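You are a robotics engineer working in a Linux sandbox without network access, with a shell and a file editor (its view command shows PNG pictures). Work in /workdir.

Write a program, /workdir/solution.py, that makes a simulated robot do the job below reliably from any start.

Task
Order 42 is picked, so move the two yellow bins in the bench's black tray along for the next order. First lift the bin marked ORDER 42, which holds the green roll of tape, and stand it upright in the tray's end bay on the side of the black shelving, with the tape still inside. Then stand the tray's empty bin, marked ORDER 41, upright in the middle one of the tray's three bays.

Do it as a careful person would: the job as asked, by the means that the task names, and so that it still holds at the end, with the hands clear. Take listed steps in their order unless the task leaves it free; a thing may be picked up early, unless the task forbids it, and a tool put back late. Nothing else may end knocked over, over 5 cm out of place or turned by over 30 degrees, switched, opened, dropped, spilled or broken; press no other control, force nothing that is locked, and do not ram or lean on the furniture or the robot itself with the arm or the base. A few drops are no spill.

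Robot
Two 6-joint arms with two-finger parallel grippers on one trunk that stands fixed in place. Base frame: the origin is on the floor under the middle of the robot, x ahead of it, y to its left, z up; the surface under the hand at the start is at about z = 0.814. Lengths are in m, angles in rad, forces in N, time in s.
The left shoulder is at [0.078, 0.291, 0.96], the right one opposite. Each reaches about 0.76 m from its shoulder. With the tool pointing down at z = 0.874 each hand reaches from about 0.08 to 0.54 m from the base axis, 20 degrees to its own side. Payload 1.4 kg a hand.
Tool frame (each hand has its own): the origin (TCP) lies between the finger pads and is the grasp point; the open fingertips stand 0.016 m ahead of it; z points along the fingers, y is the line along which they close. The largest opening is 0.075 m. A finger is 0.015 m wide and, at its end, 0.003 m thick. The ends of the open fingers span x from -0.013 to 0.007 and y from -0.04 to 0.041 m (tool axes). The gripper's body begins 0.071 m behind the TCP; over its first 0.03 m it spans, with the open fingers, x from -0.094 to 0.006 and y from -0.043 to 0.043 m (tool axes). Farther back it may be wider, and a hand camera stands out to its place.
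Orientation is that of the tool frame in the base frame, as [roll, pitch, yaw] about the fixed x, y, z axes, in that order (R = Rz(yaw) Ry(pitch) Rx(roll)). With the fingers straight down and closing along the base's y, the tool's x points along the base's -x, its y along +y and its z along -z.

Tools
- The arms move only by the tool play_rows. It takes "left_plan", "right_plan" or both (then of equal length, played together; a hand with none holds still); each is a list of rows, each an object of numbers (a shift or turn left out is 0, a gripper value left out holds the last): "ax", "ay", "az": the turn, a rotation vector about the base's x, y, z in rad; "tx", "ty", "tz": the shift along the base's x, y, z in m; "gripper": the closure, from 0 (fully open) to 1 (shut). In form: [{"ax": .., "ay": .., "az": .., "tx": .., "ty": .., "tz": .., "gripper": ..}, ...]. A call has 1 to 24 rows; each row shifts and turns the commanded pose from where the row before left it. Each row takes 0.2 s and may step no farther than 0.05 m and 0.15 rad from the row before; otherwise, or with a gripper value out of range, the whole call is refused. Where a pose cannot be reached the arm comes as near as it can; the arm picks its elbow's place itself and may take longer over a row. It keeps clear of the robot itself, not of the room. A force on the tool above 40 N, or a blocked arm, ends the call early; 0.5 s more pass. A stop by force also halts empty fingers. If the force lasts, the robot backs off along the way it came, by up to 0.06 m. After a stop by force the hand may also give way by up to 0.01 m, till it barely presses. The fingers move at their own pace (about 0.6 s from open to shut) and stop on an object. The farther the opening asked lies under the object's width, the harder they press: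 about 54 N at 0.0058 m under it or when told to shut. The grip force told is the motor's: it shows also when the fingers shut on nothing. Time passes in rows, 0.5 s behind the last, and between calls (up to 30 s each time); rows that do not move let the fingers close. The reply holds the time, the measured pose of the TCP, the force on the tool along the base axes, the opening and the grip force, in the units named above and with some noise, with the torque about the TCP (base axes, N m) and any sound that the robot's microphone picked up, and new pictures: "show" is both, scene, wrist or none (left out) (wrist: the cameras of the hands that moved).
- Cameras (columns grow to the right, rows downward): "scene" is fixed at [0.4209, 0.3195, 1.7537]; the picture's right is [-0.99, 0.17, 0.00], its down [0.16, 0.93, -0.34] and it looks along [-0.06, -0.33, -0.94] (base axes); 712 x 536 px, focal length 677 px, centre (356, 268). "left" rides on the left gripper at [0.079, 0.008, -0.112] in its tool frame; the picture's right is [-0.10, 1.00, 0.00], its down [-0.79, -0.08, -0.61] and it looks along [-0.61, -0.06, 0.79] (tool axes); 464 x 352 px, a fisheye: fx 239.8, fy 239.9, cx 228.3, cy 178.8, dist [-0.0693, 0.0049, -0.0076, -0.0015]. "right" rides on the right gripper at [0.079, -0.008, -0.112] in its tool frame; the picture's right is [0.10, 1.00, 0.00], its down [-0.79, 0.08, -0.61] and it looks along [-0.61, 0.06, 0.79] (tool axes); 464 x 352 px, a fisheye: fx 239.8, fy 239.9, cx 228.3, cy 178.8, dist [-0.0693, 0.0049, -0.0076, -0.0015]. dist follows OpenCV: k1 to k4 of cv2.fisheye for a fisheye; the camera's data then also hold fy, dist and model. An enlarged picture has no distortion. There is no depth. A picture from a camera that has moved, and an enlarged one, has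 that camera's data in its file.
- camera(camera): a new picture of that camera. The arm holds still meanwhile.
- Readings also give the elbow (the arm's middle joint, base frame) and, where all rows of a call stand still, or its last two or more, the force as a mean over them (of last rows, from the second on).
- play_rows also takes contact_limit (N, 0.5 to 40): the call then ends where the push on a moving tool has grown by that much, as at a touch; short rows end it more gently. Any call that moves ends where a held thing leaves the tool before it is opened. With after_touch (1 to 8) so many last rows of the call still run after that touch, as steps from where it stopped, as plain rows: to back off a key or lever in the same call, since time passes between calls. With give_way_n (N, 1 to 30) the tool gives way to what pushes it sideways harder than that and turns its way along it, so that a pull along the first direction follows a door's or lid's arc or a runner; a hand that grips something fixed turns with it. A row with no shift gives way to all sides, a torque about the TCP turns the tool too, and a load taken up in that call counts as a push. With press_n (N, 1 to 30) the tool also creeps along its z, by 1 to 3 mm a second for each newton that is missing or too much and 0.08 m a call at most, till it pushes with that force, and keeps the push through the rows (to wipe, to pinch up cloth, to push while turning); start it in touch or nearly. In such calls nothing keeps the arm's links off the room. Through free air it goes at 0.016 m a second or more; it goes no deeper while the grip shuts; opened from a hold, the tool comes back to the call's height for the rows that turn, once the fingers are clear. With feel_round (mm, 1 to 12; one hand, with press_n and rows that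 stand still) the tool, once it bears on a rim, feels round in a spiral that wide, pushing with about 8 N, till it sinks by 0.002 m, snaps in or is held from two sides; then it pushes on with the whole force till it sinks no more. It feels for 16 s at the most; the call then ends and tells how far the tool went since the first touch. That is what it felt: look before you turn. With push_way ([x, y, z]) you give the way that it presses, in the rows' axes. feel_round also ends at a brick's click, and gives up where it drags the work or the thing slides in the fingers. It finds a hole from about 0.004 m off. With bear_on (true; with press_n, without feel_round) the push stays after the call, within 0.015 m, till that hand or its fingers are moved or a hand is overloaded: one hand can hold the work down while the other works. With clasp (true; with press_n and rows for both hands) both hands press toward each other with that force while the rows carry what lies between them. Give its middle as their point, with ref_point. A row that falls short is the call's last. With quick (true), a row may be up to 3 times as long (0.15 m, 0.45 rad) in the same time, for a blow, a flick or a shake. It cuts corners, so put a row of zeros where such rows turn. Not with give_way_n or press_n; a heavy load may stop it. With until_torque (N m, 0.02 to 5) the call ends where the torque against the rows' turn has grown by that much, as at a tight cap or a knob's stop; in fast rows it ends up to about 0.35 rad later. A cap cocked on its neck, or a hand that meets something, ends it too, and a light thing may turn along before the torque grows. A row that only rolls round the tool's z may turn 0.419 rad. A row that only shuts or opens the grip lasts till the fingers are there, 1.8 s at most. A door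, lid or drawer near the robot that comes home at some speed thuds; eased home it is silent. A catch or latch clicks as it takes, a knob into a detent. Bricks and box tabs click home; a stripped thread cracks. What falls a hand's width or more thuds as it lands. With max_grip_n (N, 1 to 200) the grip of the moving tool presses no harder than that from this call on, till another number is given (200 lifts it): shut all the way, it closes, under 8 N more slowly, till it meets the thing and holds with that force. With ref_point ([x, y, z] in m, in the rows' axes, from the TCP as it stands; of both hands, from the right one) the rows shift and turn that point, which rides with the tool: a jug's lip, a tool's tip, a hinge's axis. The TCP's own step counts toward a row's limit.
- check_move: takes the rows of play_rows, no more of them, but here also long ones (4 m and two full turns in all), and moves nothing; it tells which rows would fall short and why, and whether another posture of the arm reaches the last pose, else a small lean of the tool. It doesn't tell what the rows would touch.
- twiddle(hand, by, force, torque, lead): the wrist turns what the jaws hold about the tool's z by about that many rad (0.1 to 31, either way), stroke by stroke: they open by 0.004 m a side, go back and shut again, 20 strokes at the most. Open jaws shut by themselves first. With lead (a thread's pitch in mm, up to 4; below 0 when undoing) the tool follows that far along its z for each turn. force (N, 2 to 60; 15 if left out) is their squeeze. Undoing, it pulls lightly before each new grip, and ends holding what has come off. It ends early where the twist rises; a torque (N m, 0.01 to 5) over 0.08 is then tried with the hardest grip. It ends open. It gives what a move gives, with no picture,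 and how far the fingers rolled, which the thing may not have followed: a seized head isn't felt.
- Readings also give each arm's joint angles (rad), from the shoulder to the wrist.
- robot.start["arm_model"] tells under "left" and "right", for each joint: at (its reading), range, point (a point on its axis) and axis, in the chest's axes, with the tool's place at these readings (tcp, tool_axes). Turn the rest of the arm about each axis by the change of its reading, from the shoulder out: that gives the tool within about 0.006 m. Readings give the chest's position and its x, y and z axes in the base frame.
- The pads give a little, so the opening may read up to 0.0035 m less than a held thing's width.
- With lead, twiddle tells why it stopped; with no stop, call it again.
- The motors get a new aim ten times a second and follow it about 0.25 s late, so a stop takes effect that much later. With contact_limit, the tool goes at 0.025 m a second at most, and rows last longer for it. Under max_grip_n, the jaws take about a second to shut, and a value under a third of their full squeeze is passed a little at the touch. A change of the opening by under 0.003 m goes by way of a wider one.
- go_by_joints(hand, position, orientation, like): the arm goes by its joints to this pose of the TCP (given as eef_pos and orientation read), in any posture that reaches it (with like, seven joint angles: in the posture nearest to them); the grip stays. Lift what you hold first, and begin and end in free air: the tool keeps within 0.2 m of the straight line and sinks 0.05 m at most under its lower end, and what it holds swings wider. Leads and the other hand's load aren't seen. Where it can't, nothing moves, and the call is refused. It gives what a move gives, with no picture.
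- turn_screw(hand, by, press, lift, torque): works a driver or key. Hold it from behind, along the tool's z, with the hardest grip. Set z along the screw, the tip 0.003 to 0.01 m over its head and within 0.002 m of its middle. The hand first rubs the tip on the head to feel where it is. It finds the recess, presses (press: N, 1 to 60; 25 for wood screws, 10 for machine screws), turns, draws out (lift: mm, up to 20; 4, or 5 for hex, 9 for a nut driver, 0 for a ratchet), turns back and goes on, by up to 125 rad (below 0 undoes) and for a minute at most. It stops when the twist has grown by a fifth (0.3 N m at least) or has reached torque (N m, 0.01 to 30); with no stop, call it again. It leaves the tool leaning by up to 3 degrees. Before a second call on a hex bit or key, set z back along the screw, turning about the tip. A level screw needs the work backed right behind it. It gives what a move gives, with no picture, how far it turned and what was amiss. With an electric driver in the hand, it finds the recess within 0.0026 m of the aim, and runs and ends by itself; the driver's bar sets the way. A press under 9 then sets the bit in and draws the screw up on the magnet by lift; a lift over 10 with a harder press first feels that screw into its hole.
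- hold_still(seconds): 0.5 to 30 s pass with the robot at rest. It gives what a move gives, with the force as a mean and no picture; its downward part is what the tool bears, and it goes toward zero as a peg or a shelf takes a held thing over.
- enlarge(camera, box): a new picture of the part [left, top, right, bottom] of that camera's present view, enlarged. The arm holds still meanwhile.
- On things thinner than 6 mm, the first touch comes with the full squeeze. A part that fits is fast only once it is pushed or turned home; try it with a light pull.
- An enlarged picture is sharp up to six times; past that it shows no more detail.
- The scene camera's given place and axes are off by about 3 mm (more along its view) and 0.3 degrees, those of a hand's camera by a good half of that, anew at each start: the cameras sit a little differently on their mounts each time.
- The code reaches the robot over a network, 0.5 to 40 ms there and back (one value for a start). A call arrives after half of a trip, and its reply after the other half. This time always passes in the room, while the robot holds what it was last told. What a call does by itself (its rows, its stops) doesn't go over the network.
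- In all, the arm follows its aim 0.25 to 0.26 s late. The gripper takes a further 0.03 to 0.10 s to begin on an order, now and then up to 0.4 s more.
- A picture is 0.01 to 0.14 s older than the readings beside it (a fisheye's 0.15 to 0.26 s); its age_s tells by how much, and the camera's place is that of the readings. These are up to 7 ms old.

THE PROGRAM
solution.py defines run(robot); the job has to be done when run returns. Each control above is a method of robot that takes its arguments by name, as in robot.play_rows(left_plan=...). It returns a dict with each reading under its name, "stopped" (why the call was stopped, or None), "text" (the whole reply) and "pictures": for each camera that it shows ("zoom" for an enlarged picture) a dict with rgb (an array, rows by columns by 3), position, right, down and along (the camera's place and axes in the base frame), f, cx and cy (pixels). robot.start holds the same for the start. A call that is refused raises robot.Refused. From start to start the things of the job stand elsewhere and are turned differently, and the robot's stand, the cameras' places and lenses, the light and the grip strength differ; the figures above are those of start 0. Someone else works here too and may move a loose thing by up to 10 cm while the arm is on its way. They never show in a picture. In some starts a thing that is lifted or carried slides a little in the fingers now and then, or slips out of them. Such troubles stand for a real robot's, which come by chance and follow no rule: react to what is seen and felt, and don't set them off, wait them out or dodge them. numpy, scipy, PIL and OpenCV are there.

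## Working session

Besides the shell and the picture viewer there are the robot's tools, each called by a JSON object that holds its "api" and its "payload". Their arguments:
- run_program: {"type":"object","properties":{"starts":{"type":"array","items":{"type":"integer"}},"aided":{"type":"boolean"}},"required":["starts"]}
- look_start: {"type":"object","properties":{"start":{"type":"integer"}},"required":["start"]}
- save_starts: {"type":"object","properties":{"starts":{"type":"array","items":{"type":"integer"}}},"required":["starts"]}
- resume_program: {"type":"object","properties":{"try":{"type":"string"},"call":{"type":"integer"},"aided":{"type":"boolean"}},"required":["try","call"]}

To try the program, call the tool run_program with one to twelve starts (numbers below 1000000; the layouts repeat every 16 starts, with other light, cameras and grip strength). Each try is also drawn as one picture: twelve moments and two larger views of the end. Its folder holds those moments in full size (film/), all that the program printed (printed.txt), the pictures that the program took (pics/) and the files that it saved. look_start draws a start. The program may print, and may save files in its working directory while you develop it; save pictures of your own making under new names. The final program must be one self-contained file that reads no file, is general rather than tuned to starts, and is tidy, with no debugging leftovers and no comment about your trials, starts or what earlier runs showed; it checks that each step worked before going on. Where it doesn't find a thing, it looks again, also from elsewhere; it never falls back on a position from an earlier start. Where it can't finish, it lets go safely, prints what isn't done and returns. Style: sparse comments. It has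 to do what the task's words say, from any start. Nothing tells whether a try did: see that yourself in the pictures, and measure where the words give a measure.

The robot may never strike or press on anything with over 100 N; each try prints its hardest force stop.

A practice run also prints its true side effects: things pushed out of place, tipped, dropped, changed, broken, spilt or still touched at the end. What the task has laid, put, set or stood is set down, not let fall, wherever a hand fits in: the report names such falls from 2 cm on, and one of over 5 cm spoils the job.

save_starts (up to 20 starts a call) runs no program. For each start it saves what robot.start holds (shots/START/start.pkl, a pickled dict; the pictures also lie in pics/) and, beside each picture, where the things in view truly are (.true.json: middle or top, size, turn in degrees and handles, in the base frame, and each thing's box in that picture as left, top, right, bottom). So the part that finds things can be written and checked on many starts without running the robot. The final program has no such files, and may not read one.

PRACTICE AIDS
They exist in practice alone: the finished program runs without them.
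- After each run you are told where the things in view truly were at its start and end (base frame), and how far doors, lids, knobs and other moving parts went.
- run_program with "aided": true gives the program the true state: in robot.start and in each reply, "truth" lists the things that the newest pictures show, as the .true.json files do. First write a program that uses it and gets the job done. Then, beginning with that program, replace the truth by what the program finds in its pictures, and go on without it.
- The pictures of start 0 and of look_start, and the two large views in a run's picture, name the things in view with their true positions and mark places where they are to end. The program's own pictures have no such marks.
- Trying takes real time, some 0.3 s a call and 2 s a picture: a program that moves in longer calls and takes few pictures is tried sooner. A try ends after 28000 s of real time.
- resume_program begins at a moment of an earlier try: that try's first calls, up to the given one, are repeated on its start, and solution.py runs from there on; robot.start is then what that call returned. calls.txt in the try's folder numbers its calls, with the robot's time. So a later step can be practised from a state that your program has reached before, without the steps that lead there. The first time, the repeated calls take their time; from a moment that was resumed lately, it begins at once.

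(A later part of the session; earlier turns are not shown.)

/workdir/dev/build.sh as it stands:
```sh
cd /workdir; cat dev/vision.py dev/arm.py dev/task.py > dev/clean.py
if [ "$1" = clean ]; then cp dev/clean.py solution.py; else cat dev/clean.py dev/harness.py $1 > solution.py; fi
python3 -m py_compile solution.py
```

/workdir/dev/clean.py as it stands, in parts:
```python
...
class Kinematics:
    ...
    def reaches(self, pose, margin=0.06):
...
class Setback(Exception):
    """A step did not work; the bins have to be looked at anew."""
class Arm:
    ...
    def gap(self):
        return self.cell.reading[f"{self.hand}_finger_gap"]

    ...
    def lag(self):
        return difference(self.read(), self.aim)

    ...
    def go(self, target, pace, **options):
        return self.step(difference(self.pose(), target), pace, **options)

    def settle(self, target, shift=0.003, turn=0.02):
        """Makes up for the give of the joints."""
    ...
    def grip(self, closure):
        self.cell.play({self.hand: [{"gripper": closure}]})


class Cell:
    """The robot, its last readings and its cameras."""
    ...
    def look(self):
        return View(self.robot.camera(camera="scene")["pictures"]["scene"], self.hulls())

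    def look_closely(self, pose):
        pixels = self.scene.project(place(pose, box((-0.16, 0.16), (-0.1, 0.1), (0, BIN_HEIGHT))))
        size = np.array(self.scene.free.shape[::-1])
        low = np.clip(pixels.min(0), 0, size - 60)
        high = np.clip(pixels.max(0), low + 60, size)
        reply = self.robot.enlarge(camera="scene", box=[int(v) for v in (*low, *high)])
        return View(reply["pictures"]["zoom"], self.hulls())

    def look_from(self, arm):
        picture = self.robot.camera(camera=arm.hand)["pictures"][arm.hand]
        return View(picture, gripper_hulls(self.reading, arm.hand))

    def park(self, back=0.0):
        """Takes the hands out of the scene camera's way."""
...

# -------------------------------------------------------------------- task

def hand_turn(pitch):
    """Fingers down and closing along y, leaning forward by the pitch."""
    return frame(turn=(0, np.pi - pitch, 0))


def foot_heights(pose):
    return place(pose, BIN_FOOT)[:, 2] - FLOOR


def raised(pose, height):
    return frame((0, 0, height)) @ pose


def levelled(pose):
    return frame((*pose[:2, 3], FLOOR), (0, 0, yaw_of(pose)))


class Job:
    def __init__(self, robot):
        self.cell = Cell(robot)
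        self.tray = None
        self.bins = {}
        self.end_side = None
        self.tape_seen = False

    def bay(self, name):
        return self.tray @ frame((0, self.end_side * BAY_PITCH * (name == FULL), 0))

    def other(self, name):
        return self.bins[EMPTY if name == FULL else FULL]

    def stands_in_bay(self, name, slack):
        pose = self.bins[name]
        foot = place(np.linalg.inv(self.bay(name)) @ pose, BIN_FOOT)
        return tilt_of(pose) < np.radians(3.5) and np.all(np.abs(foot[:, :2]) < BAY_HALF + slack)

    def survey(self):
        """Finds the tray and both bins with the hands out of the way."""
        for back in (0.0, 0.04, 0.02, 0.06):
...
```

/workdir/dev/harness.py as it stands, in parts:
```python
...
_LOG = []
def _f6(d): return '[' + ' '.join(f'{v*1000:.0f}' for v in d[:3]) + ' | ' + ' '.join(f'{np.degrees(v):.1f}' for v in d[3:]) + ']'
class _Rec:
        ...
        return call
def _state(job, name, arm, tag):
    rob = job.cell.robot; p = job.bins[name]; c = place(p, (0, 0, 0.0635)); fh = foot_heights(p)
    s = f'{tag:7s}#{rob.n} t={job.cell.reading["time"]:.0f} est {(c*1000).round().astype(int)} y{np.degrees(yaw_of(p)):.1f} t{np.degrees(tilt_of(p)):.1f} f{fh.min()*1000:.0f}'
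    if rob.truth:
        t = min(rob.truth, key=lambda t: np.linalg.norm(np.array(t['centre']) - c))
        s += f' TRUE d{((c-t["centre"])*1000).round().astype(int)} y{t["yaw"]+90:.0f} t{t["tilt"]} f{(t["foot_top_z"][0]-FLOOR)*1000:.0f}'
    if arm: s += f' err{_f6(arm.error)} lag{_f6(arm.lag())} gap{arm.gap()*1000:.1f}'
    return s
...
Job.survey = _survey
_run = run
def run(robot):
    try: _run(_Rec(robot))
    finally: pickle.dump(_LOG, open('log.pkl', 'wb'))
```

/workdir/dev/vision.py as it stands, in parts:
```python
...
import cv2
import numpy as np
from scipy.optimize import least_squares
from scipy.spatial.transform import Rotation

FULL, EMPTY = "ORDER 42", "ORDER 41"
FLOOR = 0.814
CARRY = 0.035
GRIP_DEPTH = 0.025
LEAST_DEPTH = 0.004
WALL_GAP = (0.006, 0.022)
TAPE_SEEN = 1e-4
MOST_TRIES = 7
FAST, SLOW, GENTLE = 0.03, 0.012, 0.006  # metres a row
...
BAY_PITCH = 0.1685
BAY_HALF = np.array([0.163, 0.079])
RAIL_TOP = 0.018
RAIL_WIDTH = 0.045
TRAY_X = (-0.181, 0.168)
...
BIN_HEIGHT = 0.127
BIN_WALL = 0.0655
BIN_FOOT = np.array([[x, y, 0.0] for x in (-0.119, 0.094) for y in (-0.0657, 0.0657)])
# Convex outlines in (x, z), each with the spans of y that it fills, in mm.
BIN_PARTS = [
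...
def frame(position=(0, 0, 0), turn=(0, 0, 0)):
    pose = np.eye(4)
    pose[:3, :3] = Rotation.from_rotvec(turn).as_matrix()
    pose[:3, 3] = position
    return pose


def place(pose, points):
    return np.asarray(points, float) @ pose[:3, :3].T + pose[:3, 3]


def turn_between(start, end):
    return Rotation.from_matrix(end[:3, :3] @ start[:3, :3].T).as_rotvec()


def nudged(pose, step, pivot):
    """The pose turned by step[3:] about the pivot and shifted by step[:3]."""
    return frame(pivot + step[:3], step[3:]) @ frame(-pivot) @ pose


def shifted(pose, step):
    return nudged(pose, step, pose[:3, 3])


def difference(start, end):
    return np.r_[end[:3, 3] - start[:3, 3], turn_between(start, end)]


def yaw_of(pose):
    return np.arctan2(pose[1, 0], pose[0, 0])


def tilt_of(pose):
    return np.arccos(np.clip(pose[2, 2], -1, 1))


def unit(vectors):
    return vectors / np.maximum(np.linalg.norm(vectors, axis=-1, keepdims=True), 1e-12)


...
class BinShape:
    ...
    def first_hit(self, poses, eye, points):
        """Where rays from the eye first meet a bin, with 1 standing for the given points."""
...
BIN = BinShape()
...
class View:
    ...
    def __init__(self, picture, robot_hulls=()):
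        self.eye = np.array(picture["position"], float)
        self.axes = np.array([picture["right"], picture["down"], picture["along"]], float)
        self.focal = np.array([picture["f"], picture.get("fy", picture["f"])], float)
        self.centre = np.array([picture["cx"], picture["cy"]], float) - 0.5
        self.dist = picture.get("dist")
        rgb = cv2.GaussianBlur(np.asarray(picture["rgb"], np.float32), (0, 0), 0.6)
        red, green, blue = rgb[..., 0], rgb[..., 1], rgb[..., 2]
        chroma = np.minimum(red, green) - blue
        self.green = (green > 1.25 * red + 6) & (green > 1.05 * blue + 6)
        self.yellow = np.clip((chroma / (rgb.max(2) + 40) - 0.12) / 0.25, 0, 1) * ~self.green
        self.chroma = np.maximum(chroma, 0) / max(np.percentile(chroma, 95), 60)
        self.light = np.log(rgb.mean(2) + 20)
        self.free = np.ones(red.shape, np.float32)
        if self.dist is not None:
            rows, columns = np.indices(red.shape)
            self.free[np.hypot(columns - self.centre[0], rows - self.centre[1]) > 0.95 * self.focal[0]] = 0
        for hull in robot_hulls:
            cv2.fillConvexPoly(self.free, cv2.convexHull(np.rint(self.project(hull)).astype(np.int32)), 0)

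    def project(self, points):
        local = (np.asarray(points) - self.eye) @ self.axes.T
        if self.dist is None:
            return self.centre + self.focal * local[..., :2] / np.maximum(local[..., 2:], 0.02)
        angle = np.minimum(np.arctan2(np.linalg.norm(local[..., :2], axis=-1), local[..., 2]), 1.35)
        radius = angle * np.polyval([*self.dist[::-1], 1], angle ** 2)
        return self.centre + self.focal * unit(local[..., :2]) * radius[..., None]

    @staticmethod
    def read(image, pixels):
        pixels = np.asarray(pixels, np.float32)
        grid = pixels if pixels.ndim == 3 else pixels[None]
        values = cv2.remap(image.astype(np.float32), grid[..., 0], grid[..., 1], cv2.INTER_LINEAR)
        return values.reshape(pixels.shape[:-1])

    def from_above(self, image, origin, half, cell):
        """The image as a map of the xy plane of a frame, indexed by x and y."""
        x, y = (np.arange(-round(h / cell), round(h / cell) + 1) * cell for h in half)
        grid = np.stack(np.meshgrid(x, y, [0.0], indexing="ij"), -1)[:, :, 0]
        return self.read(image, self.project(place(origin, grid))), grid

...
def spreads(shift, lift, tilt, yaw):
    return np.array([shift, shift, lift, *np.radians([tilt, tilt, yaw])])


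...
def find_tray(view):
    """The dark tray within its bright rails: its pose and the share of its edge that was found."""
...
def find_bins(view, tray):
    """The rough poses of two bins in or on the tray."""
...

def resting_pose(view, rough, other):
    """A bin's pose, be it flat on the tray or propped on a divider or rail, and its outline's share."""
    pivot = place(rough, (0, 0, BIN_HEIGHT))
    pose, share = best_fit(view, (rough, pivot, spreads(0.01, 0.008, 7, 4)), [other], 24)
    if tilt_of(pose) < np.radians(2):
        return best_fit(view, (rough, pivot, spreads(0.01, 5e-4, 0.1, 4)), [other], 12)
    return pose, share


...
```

```bash
cd /workdir && cp -r dev dev_v1 && python3 - <<'E'
import re
p='dev/vision.py'; s=open(p).read()
s=s.replace('''import numpy as np
from scipy.optimize''','''import numpy as np
from scipy.ndimage import map_coordinates
from scipy.optimize''')
s=s.replace('CARRY = 0.035','CARRY = 0.032')
s=s.replace('''RAIL_TOP = 0.018
''','''DIVIDER_TOP = 0.014
RAIL_TOP = 0.018
''')
s=s.replace('''# Convex outlines in (x, z)''','''BIN_UNDERSIDE = np.array([[x, y, 0.0] for x in np.linspace(-0.113, 0.088, 5) for y in np.linspace(-0.06, 0.06, 31)])
# Convex outlines in (x, z)''')
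s=s.replace('''def unit(vectors):''','''def raised(pose, height):
    return frame((0, 0, height)) @ pose


def levelled(pose):
    return frame(pose[:3, 3], (0, 0, np.arctan2(pose[1, 0], pose[0, 0])))


def clearance(tray, pose):
    """How high a bin's underside is over the tray's floor, dividers and rails."""
    x, y, z = np.abs(place(np.linalg.inv(tray) @ pose, BIN_UNDERSIDE) + (0, 0, 1)).T
    on_rail = (x > BAY_HALF[0]) | (y > BAY_PITCH + BAY_HALF[1])
    on_divider = (y > BAY_HALF[1]) & (y < BAY_PITCH - BAY_HALF[1])
    return (z - 1 - np.select([on_rail, on_divider], [RAIL_TOP, DIVIDER_TOP])).min()


def unit(vectors):''')
s=s.replace('''    x, y, z = np.abs(place(np.linalg.inv(tray) @ pose, BIN_UNDERSIDE) + (0, 0, 1)).T
''','''    points = place(np.linalg.inv(tray) @ pose, BIN_UNDERSIDE)
    x, y = np.abs(points[:, :2]).T
''').replace("return (z - 1 - np.select","return (points[:, 2] - np.select")
s=s.replace('''def yaw_of(pose):
    return np.arctan2(pose[1, 0], pose[0, 0])


''','')
s=s.replace('''        self.free = np.ones(red.shape''','''        self.paint = np.log((red + green) / 2 * self.yellow + 40).astype(np.float32)
        self.free = np.ones(red.shape''')
s=s.replace('''        radius = angle * np.polyval([*self.dist[::-1], 1], angle ** 2)
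        return self.centre + self.focal * unit(local[..., :2]) * radius[..., None]
''','''        return self.centre + self.focal * unit(local[..., :2]) * self.fisheye_radius(angle)[..., None]

    def fisheye_radius(self, angle):
        return angle * np.polyval([*self.dist[::-1], 1], angle ** 2)

    def fisheye_rays(self, pixels):
        flat, angles = (pixels - self.centre) / self.focal, np.linspace(0, 1.35, 100)
        angle = np.interp(np.linalg.norm(flat, axis=1), self.fisheye_radius(angles), angles)
        return np.c_[unit(flat) * np.sin(angle)[:, None], np.cos(angle)] @ self.axes

    def reliefs(self):
        """The light and shade on yellow things, from coarse to fine, with their contrast evened out."""
        def smooth(image, blur):
            return cv2.GaussianBlur(image, (0, 0), blur)

        for blur in (6, 3, 1.5):
            fine, coarse = (smooth(self.paint * self.free, b) / np.maximum(smooth(self.free, b), 1e-3)
                            for b in (blur, 2.5 * blur))
            yield (fine - coarse) / np.sqrt(smooth((fine - coarse) ** 2, 4 * blur) + 0.02 ** 2)
''')
a=s.index('def resting_pose'); 
s=s[:a]+'''def resting_pose(view, tray, rough, other):
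    """A bin's pose, be it flat on the tray or propped on a divider or rail, and its outline's share."""
    pose = best_fit(view, (rough, place(rough, (0, 0, BIN_HEIGHT)), spreads(0.01, 0.008, 7, 4)), [other], 24)[0]
    level = tilt_of(pose) < np.radians(2.5)
    pose = levelled(pose) if level else pose
    pose = raised(pose, -clearance(tray, pose))
    return best_fit(view, (pose, pose[:3, 3], spreads(0.006, 5e-4, 0.1 if level else 1, 2)), [other], 12)


def tape_area(view, pose):
    """How much green, in square metres, lies low within the bin."""
    top, _ = view.from_above(view.green * view.free, pose @ frame((0, 0, 0.02)), (0.125, 0.06), 0.002)
    return top.sum() * 0.002 ** 2


class Likeness:
    """What a hand's camera shows of a bin whose pose is known, to tell later how it has slid in the fingers."""

    def __init__(self, view, pose):
        off_tape = cv2.erode(1 - view.green.astype(np.uint8), np.ones((31, 31)))
        usable = (view.free * off_tape)[::2, ::2] > 0
        pixels = 2.0 * np.argwhere(usable)[:, ::-1]
        rays = view.fisheye_rays(pixels)
        depth = np.full(usable.shape, np.inf, np.float32)
        depth[usable] = BIN.first_hit([pose], view.eye, view.eye + rays)
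        # An edge belongs to the nearer of the two surfaces that meet in it.
        depth = cv2.erode(depth, np.ones((5, 5)))[usable]
        reliefs = list(view.reliefs())
        keep = (depth < 1) & (view.read(cv2.dilate(np.abs(reliefs[-1]), np.ones((5, 5))), pixels) > 0.6)
        self.points = place(np.linalg.inv(pose), view.eye + rays[keep] * depth[keep, None])
        self.values = [view.read(relief, pixels[keep]) for relief in reliefs]

    def find(self, view, prior):
        """The bin's pose in a later view, and how well the two pictures then agree."""
        guess, pivot, spread = prior
        reliefs = list(view.reliefs())

        def pixels(step):
            return view.project(place(nudged(guess, step * spread, pivot), self.points))

        def seen(step, relief, keep):
            return map_coordinates(relief, pixels(step)[keep].T[::-1], order=1)

        def misses(step, relief, keep, values):
            return np.r_[0.3 * (seen(step, relief, keep) - values[keep]), 0.5 * step]

        best = (0.0, guess)
        for sink, pitch in ((0, 0), (0, -1), (0, 1), (1, 0), (0, -2), (0, 2), (2, 0), (1, -2), (1, 2), (0, -3), (0, 3)):
            step = np.array([0, 0, -sink, 0, pitch, 0], float)
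            for relief, values in zip(reliefs, self.values):
                keep = view.read(view.free, pixels(step)) > 0.9
                step = least_squares(misses, step, loss="soft_l1", f_scale=0.15, max_nfev=20,
                                     args=(relief, keep, values)).x
            if keep.sum() > max(0.4 * len(keep), 100):
                agreement = np.corrcoef(seen(step, relief, keep), values[keep])[0, 1]
                if agreement > best[0]:
                    best = (agreement, nudged(guess, step * spread, pivot))
            if best[0] > 0.8:
                break
        return best[1], best[0]
'''
open(p,'w').write(s)

p='dev/task.py'; s=open(p).read()
a=s.index('# -------------------------------------------------------------------- task')
s=s[:a]+'''# -------------------------------------------------------------------- task

def hand_turn(pitch):
    """Fingers down and closing along y, leaning forward by the pitch."""
    return frame(turn=(0, np.pi - pitch, 0))


def hover_pose(pose, side, pitch):
    """The tool's pose over the rear part of a bin's side wall, from where its camera looks into the bin."""
    tool = pose @ frame((-0.075, side * BIN_WALL, BIN_HEIGHT + 0.05)) @ hand_turn(pitch)
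    return raised(tool, max(0.0, place(pose, BIN_FOOT)[:, 2].max() - FLOOR))


class Bench:
    """The tray and the two bins, as last seen."""

    def __init__(self, cell):
        self.cell = cell
        self.tray = None
        self.end_side = None
        self.bins = {}
        self.tape_seen = False

    def bay(self, name):
        return self.tray @ frame((0, self.end_side * BAY_PITCH * (name == FULL), 0))

    def stands_in_bay(self, name, slack):
        pose = self.bins[name]
        foot = place(np.linalg.inv(self.bay(name)) @ pose, BIN_FOOT)
        return (tilt_of(pose) < np.radians(3.5) and foot[:, 2].max() < 0.01
                and np.all(np.abs(foot[:, :2]) < BAY_HALF + slack))

    def survey(self):
        """Finds the tray, the bins and the tape: from above with the hands drawn back, then with the hands."""
        self.bins, self.tape_seen = {}, False
        for back, by_hand in ((0.0, False), (0.05, False), (0.0, True), (0.05, True)):
            self.cell.park(back)
            view = self.cell.look()
            if self.tray is None:
                tray, share = find_tray(view)
                if share < 0.5:
                    continue
                self.tray = tray
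            rough = find_bins(view, self.tray)
            sightings = [self.examine(rough[k], rough[1 - k], by_hand) for k in (0, 1)]
            poses, shares, greens = zip(*sightings)
            if min(shares) > 0.55:
                self.name_bins(poses, greens)
            if self.tape_seen:
                break
        if not self.bins:
            raise Setback("the tray, the bins or the tape could not be made out")

    def examine(self, rough, other, by_hand):
        """A bin's pose, the share of its outline that was found, and the green in it."""
        view = self.cell.look_closely(rough)
        pose, share = resting_pose(view, self.tray, rough, other)
        green = tape_area(view, pose)
        if by_hand:
            arm = self.cell.arms["left" if pose[1, 3] > other[1, 3] else "right"]
            arm.go(hover_pose(levelled(pose), arm.side, np.radians(28)), FAST)
            view = self.cell.look_from(arm)
            seen, hand_share = best_fit(view, (pose, arm.read()[:3, 3], spreads(0.015, 0.008, 3, 3)), [other], 24)
            green = max(green, tape_area(view, seen))
            if share < 0.55:
                pose, share = raised(levelled(seen), -clearance(self.tray, levelled(seen))), hand_share
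            self.cell.park()
        return pose, share, green

    def name_bins(self, poses, greens):
        across = np.array([place(np.linalg.inv(self.tray), pose[:3, 3])[1] for pose in poses])
        if self.end_side is None:
            if max(greens) < TAPE_SEEN:
                return
            # The end bay by the shelving is the one across the tape's bin from the empty bin.
            full = np.argmax(greens)
            self.end_side = 1 if across[full] > across[1 - full] else -1
        full = np.argmax(self.end_side * across)
        self.bins = {FULL: poses[full], EMPTY: poses[1 - full]}
        self.tape_seen = greens[full] > TAPE_SEEN


class Transfer:
    """One go at carrying a bin to its bay, by the wall that faces away from the other bin."""

    def __init__(self, bench, name):
        self.name, self.cell, self.tray = name, bench.cell, bench.tray
        self.arm = self.cell.arms["left" if (bench.end_side > 0) == (name == FULL) else "right"]
        self.start, self.goal = bench.bins[name], bench.bay(name)
        self.other = bench.bins[EMPTY if name == FULL else FULL]
        x, y, _ = place(np.linalg.inv(self.tray), self.start[:3, 3])
        self.lift_off = self.tray @ frame((x / 2, y, 0))
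        self.held = None
        self.likeness = None
        self.error_at_grasp = None

    def run(self):
        first, last = raised(self.lift_off, CARRY), raised(self.goal, CARRY)
        way = difference(first, last)
        try:
            self.take()
            self.bring(first, 0.012)
            if np.linalg.norm(way[:3]) > 0.08:
                self.bring(shifted(first, way / 2), 0.012)
            self.bring(last, 0.004)
        finally:
            if self.held is not None and self.grips_wall():
                self.set_down()
            self.let_go()

    def grips_wall(self):
        return WALL_GAP[0] < self.arm.gap() < WALL_GAP[1]

    def bin_pose(self):
        return self.arm.pose() @ self.held

    def choose_grasp(self):
        """The tool's pose on the wall, as near its middle and as upright as the reach allows, and its pitch."""
        stops = (raised(self.start, 0.01), raised(self.lift_off, CARRY + 0.015), raised(self.goal, CARRY + 0.015))
        options = [(back / 0.01 + (pitch - 22) / 3, back, np.radians(pitch))
                   for back in np.arange(0, 0.071, 0.01) for pitch in (22, 26, 30)]
        for _, back, pitch in sorted(options):
            grasp = frame((-0.01 - back, self.arm.side * BIN_WALL, BIN_HEIGHT - GRIP_DEPTH)) @ hand_turn(pitch)
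            if all(self.arm.kinematics.reaches(shifted(stop @ grasp, -self.arm.error)) for stop in stops):
                break
        return grasp, pitch

    def sight(self, spread):
        """Checks that the bin still stands where it stood, and learns where the hand truly is beside it."""
        tool, to_read = self.arm.read(), self.arm.read() @ np.linalg.inv(self.arm.pose())
        prior = (to_read @ self.start, tool[:3, 3], spread)
        seen, share = best_fit(self.cell.look_from(self.arm), prior, [to_read @ self.other], 20)
        error = difference(tool, self.start @ np.linalg.inv(seen) @ tool)
        if share < 0.6 or np.linalg.norm(error[:3]) > 0.025 or np.linalg.norm(error[3:]) > 0.17:
            raise Setback(f"{self.name} is not where the hand expected it")
        prior = (self.start, self.start[:3, 3], spreads(0.015, 5e-4, 0.1, 2))
        seen, share = best_fit(self.cell.look_closely(self.start), prior, [self.other], 24)
        if share > 0.7 and np.linalg.norm(seen[:2, 3] - self.start[:2, 3]) > 0.006:
            raise Setback(f"{self.name} has been moved")
        self.arm.error = error

    def take(self):
        arm = self.arm
        arm.error = np.zeros(6)
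        arm.go(hover_pose(self.start, arm.side, self.choose_grasp()[1]), FAST)
        self.sight(spreads(0.008, 0.008, 3, 3))
        grasp = self.choose_grasp()[0]
        arm.go(self.start @ frame((-0.02, 0, 0.05)) @ grasp, SLOW)
        if not arm.go(self.start @ grasp, SLOW, contact_limit=18):
            raise Setback(f"the hand did not get down to the wall of {self.name}")
        self.sight(spreads(0.005, 0.003, 1.2, 1.2))
        arm.settle(self.start @ grasp)
        arm.grip(1.0)
        if not self.grips_wall():
            raise Setback(f"the fingers did not close on the wall of {self.name}")
        self.held = np.linalg.inv(arm.pose()) @ self.start
        self.likeness = Likeness(self.cell.look_from(arm), arm.read() @ self.held)
        self.error_at_grasp = arm.error

    def track(self):
        """Looks how the bin sits in the fingers, and from above where it is."""
        if not self.grips_wall():
            raise Setback(f"{self.name} slipped out of the fingers")
        tool = self.arm.read()
        spread = np.array([0.003, 0.002, 0.01, *np.radians([2, 5, 1])])
        seen, agreement = self.likeness.find(self.cell.look_from(self.arm), (tool @ self.held, tool[:3, 3], spread))
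        if agreement < 0.4:
            raise Setback(f"{self.name} cannot be made out in the fingers")
        self.held = np.linalg.inv(tool) @ seen
        hand = shifted(tool, self.error_at_grasp)
        prior = (hand @ self.held, hand[:3, 3], spreads(0.006, 0.003, 1.2, 1.2))
        seen, share = best_fit(self.cell.look_closely(prior[0]), prior, [self.other], 14)
        if share > 0.7:
            self.arm.error = difference(tool, seen @ np.linalg.inv(self.held))
        if BIN_HEIGHT - np.linalg.inv(self.held)[2, 3] < LEAST_DEPTH:
            raise Setback(f"{self.name} has slid to the fingertips")

    def bring(self, target, across):
        """Brings the bin level to a pose over the tray, to within a sideways distance."""
        for _ in range(4):
            tool = target @ np.linalg.inv(self.held)
            if self.arm.go(tool, SLOW):
                self.arm.settle(tool)
            self.track()
            miss = place(np.linalg.inv(target) @ self.bin_pose(), BIN_FOOT) - BIN_FOOT
            if np.all(np.abs(miss) < (0.015, across, 0.007)):
                return
        if miss[:, 2].min() < DIVIDER_TOP + 0.003 - CARRY or np.any(np.abs(miss[:, :2]) > (0.03, across + 0.008)):
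            raise Setback(f"{self.name} could not be held clear over the tray")

    def set_down(self):
        """Lowers the bin till the tray bears it."""
        arm = self.arm
        for _ in range(3):
            if not arm.step(np.array([0, 0, -max(clearance(self.tray, self.bin_pose()), 0), 0, 0, 0]), GENTLE):
                break
            # The joints spring back as the tray takes over the weight.
            arm.step(-arm.lag() * (0, 0, 1, 1, 1, 0) - (0, 0, 0.003, 0, 0, 0), GENTLE)
            if clearance(self.tray, self.bin_pose()) < 0.003 or arm.lag()[2] < -0.005:
                break

    def let_go(self):
        arm = self.arm
        arm.grip(0.4)
        height = self.start[2, 3] + BIN_HEIGHT + 0.06 - arm.pose()[2, 3]
        if height > 0.015:
            arm.step(np.array([-0.5 * height, 0, height, 0, 0, 0]) - arm.lag(), 1.5 * SLOW)
        arm.grip(0.0)


def unfinished(bench, tries):
    """The bins that are not in their bays yet; one that stands askew there is set right once."""
    return [name for name in (FULL, EMPTY) if not bench.stands_in_bay(name, -0.003 if tries[name] < 2 else 0.004)]


def run(robot):
    bench = Bench(Cell(robot))
    tries, left = {FULL: 0, EMPTY: 0}, [FULL, EMPTY]
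    try:
        while True:
            bench.survey()
            left = unfinished(bench, tries)
            if not left or tries[left[0]] == MOST_TRIES:
                break
            tries[left[0]] += 1
            try:
                Transfer(bench, left[0]).run()
            except Setback as setback:
                print(f"Looking again: {setback}.")
    except (Setback, robot.Refused) as trouble:
        print(f"Giving up: {trouble}.")
    for name in left:
        print(f"Not done: {name} is not seen to stand in its new bay.")
    if not bench.tape_seen:
        print(f"Not done: the tape is not seen in {FULL}.")
    elif not left:
        print(f"Done: {FULL} stands in the end bay with its tape, and {EMPTY} in the middle bay.")
'''
open(p,'w').write(s)

p='dev/harness.py'; s=open(p).read()
a=s.index('def _state'); b=s.index('_run = run')
s=s[:a]+'''def _yaw(p): return np.degrees(np.arctan2(p[1, 0], p[0, 0]))
def _state(cell, p, arm, tag):
    rob = cell.robot; c = place(p, (0, 0, 0.0635)); fh = place(p, BIN_FOOT)[:, 2] - FLOOR
    s = f'{tag:7s}#{rob.n} t={cell.reading["time"]:.0f} est {(c*1000).round().astype(int)} y{_yaw(p):.1f} t{np.degrees(tilt_of(p)):.1f} f{fh.min()*1000:.0f}'
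    if rob.truth:
        t = min(rob.truth, key=lambda t: np.linalg.norm(np.array(t['centre']) - c))
        s += f' TRUE d{((c-t["centre"])*1000).round().astype(int)} y{t["yaw"]+90:.0f} t{t["tilt"]} f{(t["foot_top_z"][0]-FLOOR)*1000:.0f}'
    if arm: s += f' err{_f6(arm.error)} lag{_f6(arm.lag())} gap{arm.gap()*1000:.1f}'
    return s
_shares = []
_bf = best_fit
def best_fit(*a):
    r = _bf(*a); _shares.append(f'{r[1]:.2f}'); return r
_lf = Likeness.find
def _find(*a):
    r = _lf(*a); _shares.append(f'L{r[1]:.2f}'); return r
Likeness.find = _find
def _wrap(meth):
    f = getattr(Transfer, meth)
    def g(tr, *a):
        _shares.clear()
        now = lambda: tr.start if tr.held is None else tr.bin_pose()
        try: r = f(tr, *a)
        except Setback:
            print(_state(tr.cell, now(), tr.arm, meth + '!'), *_shares); raise
        x = ''
        if meth in ('track', 'take'):
            G = np.linalg.inv(tr.held); x = 'grasp' + _f6(np.r_[G[:3, 3], turn_between(hand_turn(0), G)])
        if meth == 'set_down':
            if tr.cell.robot.truth: tr.cell.look_closely(now())
            x = f'F{tr.cell.reading[tr.arm.hand+"_force"]}'
        print(_state(tr.cell, now(), tr.arm, meth), x, *_shares); return r
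    setattr(Transfer, meth, g)
for _m in ('sight', 'take', 'track', 'set_down'): _wrap(_m)
_sv = Bench.survey
def _survey(job):
    _shares.clear(); _sv(job)
    job.cell.robot.truth = [t for l in _LOG[-3:] for t in l[2].get('truth') or [] if t['name'] == 'parts bin' and t['centre'][2] < 1.0]
    for n in (FULL, EMPTY): print(_state(job.cell, job.bins[n], None, 'survey'), 'in bay frame', _f6(difference(job.bay(n), job.bins[n])), job.tape_seen, *_shares[3:])
Bench.survey = _survey
'''+s[b:]
s=s.replace('''    try: _run(_Rec(robot))
    finally: pickle.dump(_LOG, open('log.pkl', 'wb'))''','''    import io, contextlib
    out = io.StringIO()
    try:
        with contextlib.redirect_stdout(out): _run(_Rec(robot))
    finally:
        pickle.dump(_LOG, open('log.pkl', 'wb')); open('trace.txt', 'w').write(out.getvalue())
        print('\\n'.join(l[:170] for l in out.getvalue().split('\\n') if not l.startswith(('sight ', 'take ', 'track ', 'set_down', 'survey'))))''')
open(p,'w').write(s)
E
sh dev/build.sh && python3 -m pyflakes dev/clean.py 2>&1 | head
```

```text
python3.13: No module named pyflakes
```

{"api": "run_program", "payload": {"starts": [0,1,4,6,7,10,15,5], "aided": true}}

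```text
start 0: the program ran to its end; ended at 98 s after 78 calls; force stops 0; side effects: none; picture: runs/010_start0/film.png
truly, at the start (base frame, m): parts bin middle [0.45, 0.066, 0.877], turned -89.0 degrees; right tray bay top [0.433, -0.106, 0.814], turned -90.0 degrees; parts bin middle [0.452, 0.233, 0.877], turned -90.0 degrees; middle tray bay top [0.433, 0.062, 0.814], turned -90.0 degrees; insulating tape middle [0.436, 0.066, 0.827], turned -90.0 degrees
truly, at the end (base frame, m): parts bin middle [0.436, -0.105, 0.877], turned -90.0 degrees; right tray bay top [0.433, -0.106, 0.814], turned -90.0 degrees; parts bin middle [0.437, 0.064, 0.877], turned -90.0 degrees; middle tray bay top [0.433, 0.062, 0.814], turned -90.0 degrees; insulating tape middle [0.422, -0.105, 0.827], turned -91.0 degrees
truly, parts that move: clamp lever turns from 0 (shut) to 75 (open) degrees: 0 at the start, 0 to 0 on the way, 0 at the end; tablet holder slides from 0 (shut) to 60 (open) mm: -0 at the start, -0 to -0 on the way, -0 at the end
Done: ORDER 42 stands in the end bay with its tape, and ORDER 41 in the middle bay.

start 1: the program ran to its end; ended at 101 s after 75 calls; force stops 0; side effects: none; picture: runs/010_start1/film.png
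truly, at the start (base frame, m): parts bin middle [0.525, 0.016, 0.877], turned -89.0 degrees; right tray bay top [0.483, -0.156, 0.814], turned -90.0 degrees; parts bin middle [0.526, 0.183, 0.877], turned -90.0 degrees; middle tray bay top [0.483, 0.012, 0.814], turned -90.0 degrees; insulating tape middle [0.511, 0.016, 0.827], turned -90.0 degrees
truly, at the end (base frame, m): parts bin middle [0.483, -0.163, 0.877], turned -90.0 degrees; right tray bay top [0.483, -0.156, 0.814], turned -90.0 degrees; parts bin middle [0.485, 0.007, 0.877], turned -90.0 degrees; middle tray bay top [0.483, 0.012, 0.814], turned -90.0 degrees; insulating tape middle [0.469, -0.162, 0.827], turned -91.0 degrees; parts bin middle [0.17, -0.683, 1.061], turned -179.0 degrees
truly, parts that move: clamp lever turns from 0 (shut) to 75 (open) degrees: 0 at the start, 0 to 0 on the way, 0 at the end; tablet holder slides from 0 (shut) to 60 (open) mm: -0 at the start, -0 to -0 on the way, -0 at the end
Done: ORDER 42 stands in the end bay with its tape, and ORDER 41 in the middle bay.

start 4: the program ran to its end; ended at 109 s after 88 calls; force stops 0; side effects: none; picture: runs/010_start4/film.png
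truly, at the start (base frame, m): parts bin middle [0.487, 0.066, 0.877], turned -89.0 degrees; right tray bay top [0.483, -0.106, 0.814], turned -90.0 degrees; parts bin middle [0.489, 0.233, 0.877], turned -90.0 degrees; middle tray bay top [0.483, 0.062, 0.814], turned -90.0 degrees; insulating tape middle [0.473, 0.066, 0.827], turned -90.0 degrees
truly, at the end (base frame, m): parts bin middle [0.486, -0.109, 0.877], turned -90.0 degrees; right tray bay top [0.483, -0.106, 0.814], turned -90.0 degrees; parts bin middle [0.488, 0.059, 0.877], turned -90.0 degrees; middle tray bay top [0.483, 0.062, 0.814], turned -90.0 degrees; parts bin middle [0.17, -0.633, 1.061], turned -179.0 degrees; insulating tape middle [0.472, -0.11, 0.827], turned -91.0 degrees
truly, parts that move: clamp lever turns from 0 (shut) to 75 (open) degrees: 0 at the start, 0 to 0 on the way, 0 at the end; tablet holder slides from 0 (shut) to 60 (open) mm: -0 at the start, -0 to -0 on the way, -0 at the end
sight! #45 t=56 est [486 227 878] y0.4 t0.0 f0 TRUE d[25  8  1] y0 t0 f0 err[-6 -4 5 | 1.2 -2.3 -1.4] lag[-2 -0 -6 | -0.5 0.5 0.2] gap75.1 0.81 0.97
take!  #45 t=56 est [486 227 878] y0.4 t0.0 f0 TRUE d[25  8  1] y0 t0 f0 err[-6 -4 5 | 1.2 -2.3 -1.4] lag[-2 -0 -6 | -0.5 0.5 0.2] gap75.1 0.81 0.97
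Looking again: ORDER 41 has been moved.
Done: ORDER 42 stands in the end bay with its tape, and ORDER 41 in the middle bay.

start 6: the program ran to its end; ended at 109 s after 90 calls; force stops 0; side effects: none; picture: runs/010_start6/film.png
truly, at the start (base frame, m): parts bin middle [0.526, 0.066, 0.877], turned -89.0 degrees; right tray bay top [0.483, -0.106, 0.814], turned -90.0 degrees; parts bin middle [0.527, 0.233, 0.877], turned -90.0 degrees; middle tray bay top [0.483, 0.062, 0.814], turned -90.0 degrees; insulating tape middle [0.512, 0.066, 0.827], turned -90.0 degrees
truly, at the end (base frame, m): parts bin middle [0.481, -0.109, 0.877], turned -90.0 degrees; right tray bay top [0.483, -0.106, 0.814], turned -90.0 degrees; parts bin middle [0.483, 0.061, 0.877], turned -90.0 degrees; middle tray bay top [0.483, 0.062, 0.814], turned -90.0 degrees; parts bin middle [0.17, -0.633, 1.061], turned -179.0 degrees; insulating tape middle [0.467, -0.109, 0.827], turned -91.0 degrees
truly, parts that move: clamp lever turns from 0 (shut) to 75 (open) degrees: 0 at the start, 0 to 0 on the way, 0 at the end; tablet holder slides from 0 (shut) to 60 (open) mm: -0 at the start, -0 to -0 on the way, -0 at the end
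sight! #48 t=54 est [520 228 878] y0.1 t0.0 f0 TRUE d[22  7  1] y1 t0 f0 err[0 0 0 | 0.0 0.0 0.0] lag[3 1 -1 | -0.1 0.0 -0.3] gap75.0 0.99 0.83
take!  #48 t=54 est [520 228 878] y0.1 t0.0 f0 TRUE d[22  7  1] y1 t0 f0 err[0 0 0 | 0.0 0.0 0.0] lag[3 1 -1 | -0.1 0.0 -0.3] gap75.0 0.99 0.83
Looking again: ORDER 41 has been moved.
Done: ORDER 42 stands in the end bay with its tape, and ORDER 41 in the middle bay.

start 7: the program ran to its end; ended at 96 s after 75 calls; force stops 0; side effects: none; picture: runs/010_start7/film.png
truly, at the start (base frame, m): parts bin middle [0.508, -0.034, 0.877], turned -89.0 degrees; right tray bay top [0.483, -0.206, 0.814], turned -90.0 degrees; parts bin middle [0.511, 0.133, 0.877], turned -90.0 degrees; middle tray bay top [0.483, -0.038, 0.814], turned -90.0 degrees; insulating tape middle [0.495, -0.034, 0.827], turned -90.0 degrees
truly, at the end (base frame, m): parts bin middle [0.48, -0.206, 0.877], turned -90.0 degrees; right tray bay top [0.483, -0.206, 0.814], turned -90.0 degrees; parts bin middle [0.487, -0.042, 0.877], turned -90.0 degrees; middle tray bay top [0.483, -0.038, 0.814], turned -90.0 degrees; insulating tape middle [0.466, -0.206, 0.827], turned -91.0 degrees
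truly, parts that move: tare key slides from 0 (shut) to 2 (open) mm: -0 at the start, -0 to -0 on the way, -0 at the end; clamp lever turns from 0 (shut) to 75 (open) degrees: 0 at the start, 0 to 0 on the way, 0 at the end
Done: ORDER 42 stands in the end bay with its tape, and ORDER 41 in the middle bay.

start 10: the program ran to its end; ended at 113 s after 92 calls; force stops 0; side effects: none; picture: runs/010_start10/film.png
truly, at the start (base frame, m): parts bin middle [0.465, 0.066, 0.877], turned -89.0 degrees; right tray bay top [0.433, -0.106, 0.814], turned -90.0 degrees; parts bin middle [0.467, 0.233, 0.877], turned -90.0 degrees; middle tray bay top [0.433, 0.062, 0.814], turned -90.0 degrees; insulating tape middle [0.451, 0.066, 0.827], turned -90.0 degrees
truly, at the end (base frame, m): parts bin middle [0.431, -0.108, 0.877], turned -90.0 degrees; right tray bay top [0.433, -0.106, 0.814], turned -90.0 degrees; parts bin middle [0.435, 0.067, 0.877], turned -90.0 degrees; middle tray bay top [0.433, 0.062, 0.814], turned -90.0 degrees; insulating tape middle [0.418, -0.108, 0.827], turned -91.0 degrees; parts bin middle [0.12, -0.633, 1.061], turned -179.0 degrees
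truly, parts that move: clamp lever turns from 0 (shut) to 75 (open) degrees: 0 at the start, 0 to 0 on the way, 0 at the end; tablet holder slides from 0 (shut) to 60 (open) mm: -0 at the start, -0 to -0 on the way, -0 at the end
sight! #51 t=62 est [463 231 877] y0.5 t0.0 f-0 TRUE d[ 25 -11   0] y0 t0 f0 err[0 0 0 | 0.0 0.0 0.0] lag[6 -0 -0 | -0.2 -0.2 -0.4] gap74.6 0.97 1.00
take!  #51 t=62 est [463 231 877] y0.5 t0.0 f-0 TRUE d[ 25 -11   0] y0 t0 f0 err[0 0 0 | 0.0 0.0 0.0] lag[6 -0 -0 | -0.2 -0.2 -0.4] gap74.6 0.97 1.00
Looking again: ORDER 41 has been moved.
Done: ORDER 42 stands in the end bay with its tape, and ORDER 41 in the middle bay.

start 15: the program ran to its end; ended at 104 s after 83 calls; force stops 0; side effects: none; picture: runs/010_start15/film.png
truly, at the start (base frame, m): parts bin middle [0.529, -0.034, 0.877], turned -89.0 degrees; right tray bay top [0.483, -0.206, 0.814], turned -90.0 degrees; parts bin middle [0.531, 0.133, 0.877], turned -90.0 degrees; middle tray bay top [0.483, -0.038, 0.814], turned -90.0 degrees; insulating tape middle [0.516, -0.034, 0.827], turned -90.0 degrees
truly, at the end (base frame, m): parts bin middle [0.479, -0.209, 0.877], turned -90.0 degrees; right tray bay top [0.483, -0.206, 0.814], turned -90.0 degrees; parts bin middle [0.486, -0.039, 0.877], turned -90.0 degrees; middle tray bay top [0.483, -0.038, 0.814], turned -90.0 degrees; insulating tape middle [0.466, -0.209, 0.827], turned -91.0 degrees
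truly, parts that move: clamp lever turns from 0 (shut) to 75 (open) degrees: 0 at the start, 0 to 0 on the way, 0 at the end; tablet holder slides from 0 (shut) to 60 (open) mm: -0 at the start, -0 to -0 on the way, -0 at the end
Done: ORDER 42 stands in the end bay with its tape, and ORDER 41 in the middle bay.

start 5: the program ran to its end; ended at 114 s after 91 calls; force stops 0; side effects: none; picture: runs/010_start5/film.png
truly, at the start (base frame, m): parts bin middle [0.56, -0.034, 0.877], turned -89.0 degrees; right tray bay top [0.533, -0.206, 0.814], turned -90.0 degrees; parts bin middle [0.562, 0.133, 0.877], turned -90.0 degrees; middle tray bay top [0.533, -0.038, 0.814], turned -90.0 degrees; insulating tape middle [0.547, -0.034, 0.827], turned -90.0 degrees
truly, at the end (base frame, m): parts bin middle [0.533, -0.208, 0.877], turned -90.0 degrees; right tray bay top [0.533, -0.206, 0.814], turned -90.0 degrees; parts bin middle [0.536, -0.046, 0.877], turned -90.0 degrees; middle tray bay top [0.533, -0.038, 0.814], turned -90.0 degrees; insulating tape middle [0.519, -0.208, 0.827], turned -91.0 degrees; parts bin middle [0.22, -0.733, 1.061], turned -179.0 degrees
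truly, parts that move: tare key slides from 0 (shut) to 2 (open) mm: -0 at the start, -0 to -0 on the way, -0 at the end; clamp lever turns from 0 (shut) to 75 (open) degrees: 0 at the start, 0 to 0 on the way, 0 at the end; tablet holder slides from 0 (shut) to 60 (open) mm: -0 at the start, -0 to -0 on the way, -0 at the end
sight! #46 t=52 est [561 134 878] y0.3 t0.0 f0 TRUE d[27 12  1] y1 t0 f0 err[-0 0 4 | 0.7 -1.5 -1.5] lag[-0 1 -7 | 0.0 0.6 -0.0] gap75.2 0.86 0.85
take!  #46 t=52 est [561 134 878] y0.3 t0.0 f0 TRUE d[27 12  1] y1 t0 f0 err[-0 0 4 | 0.7 -1.5 -1.5] lag[-0 1 -7 | 0.0 0.6 -0.0] gap75.2 0.86 0.85
Looking again: ORDER 41 has been moved.
Done: ORDER 42 stands in the end bay with its tape, and ORDER 41 in the middle bay.
```

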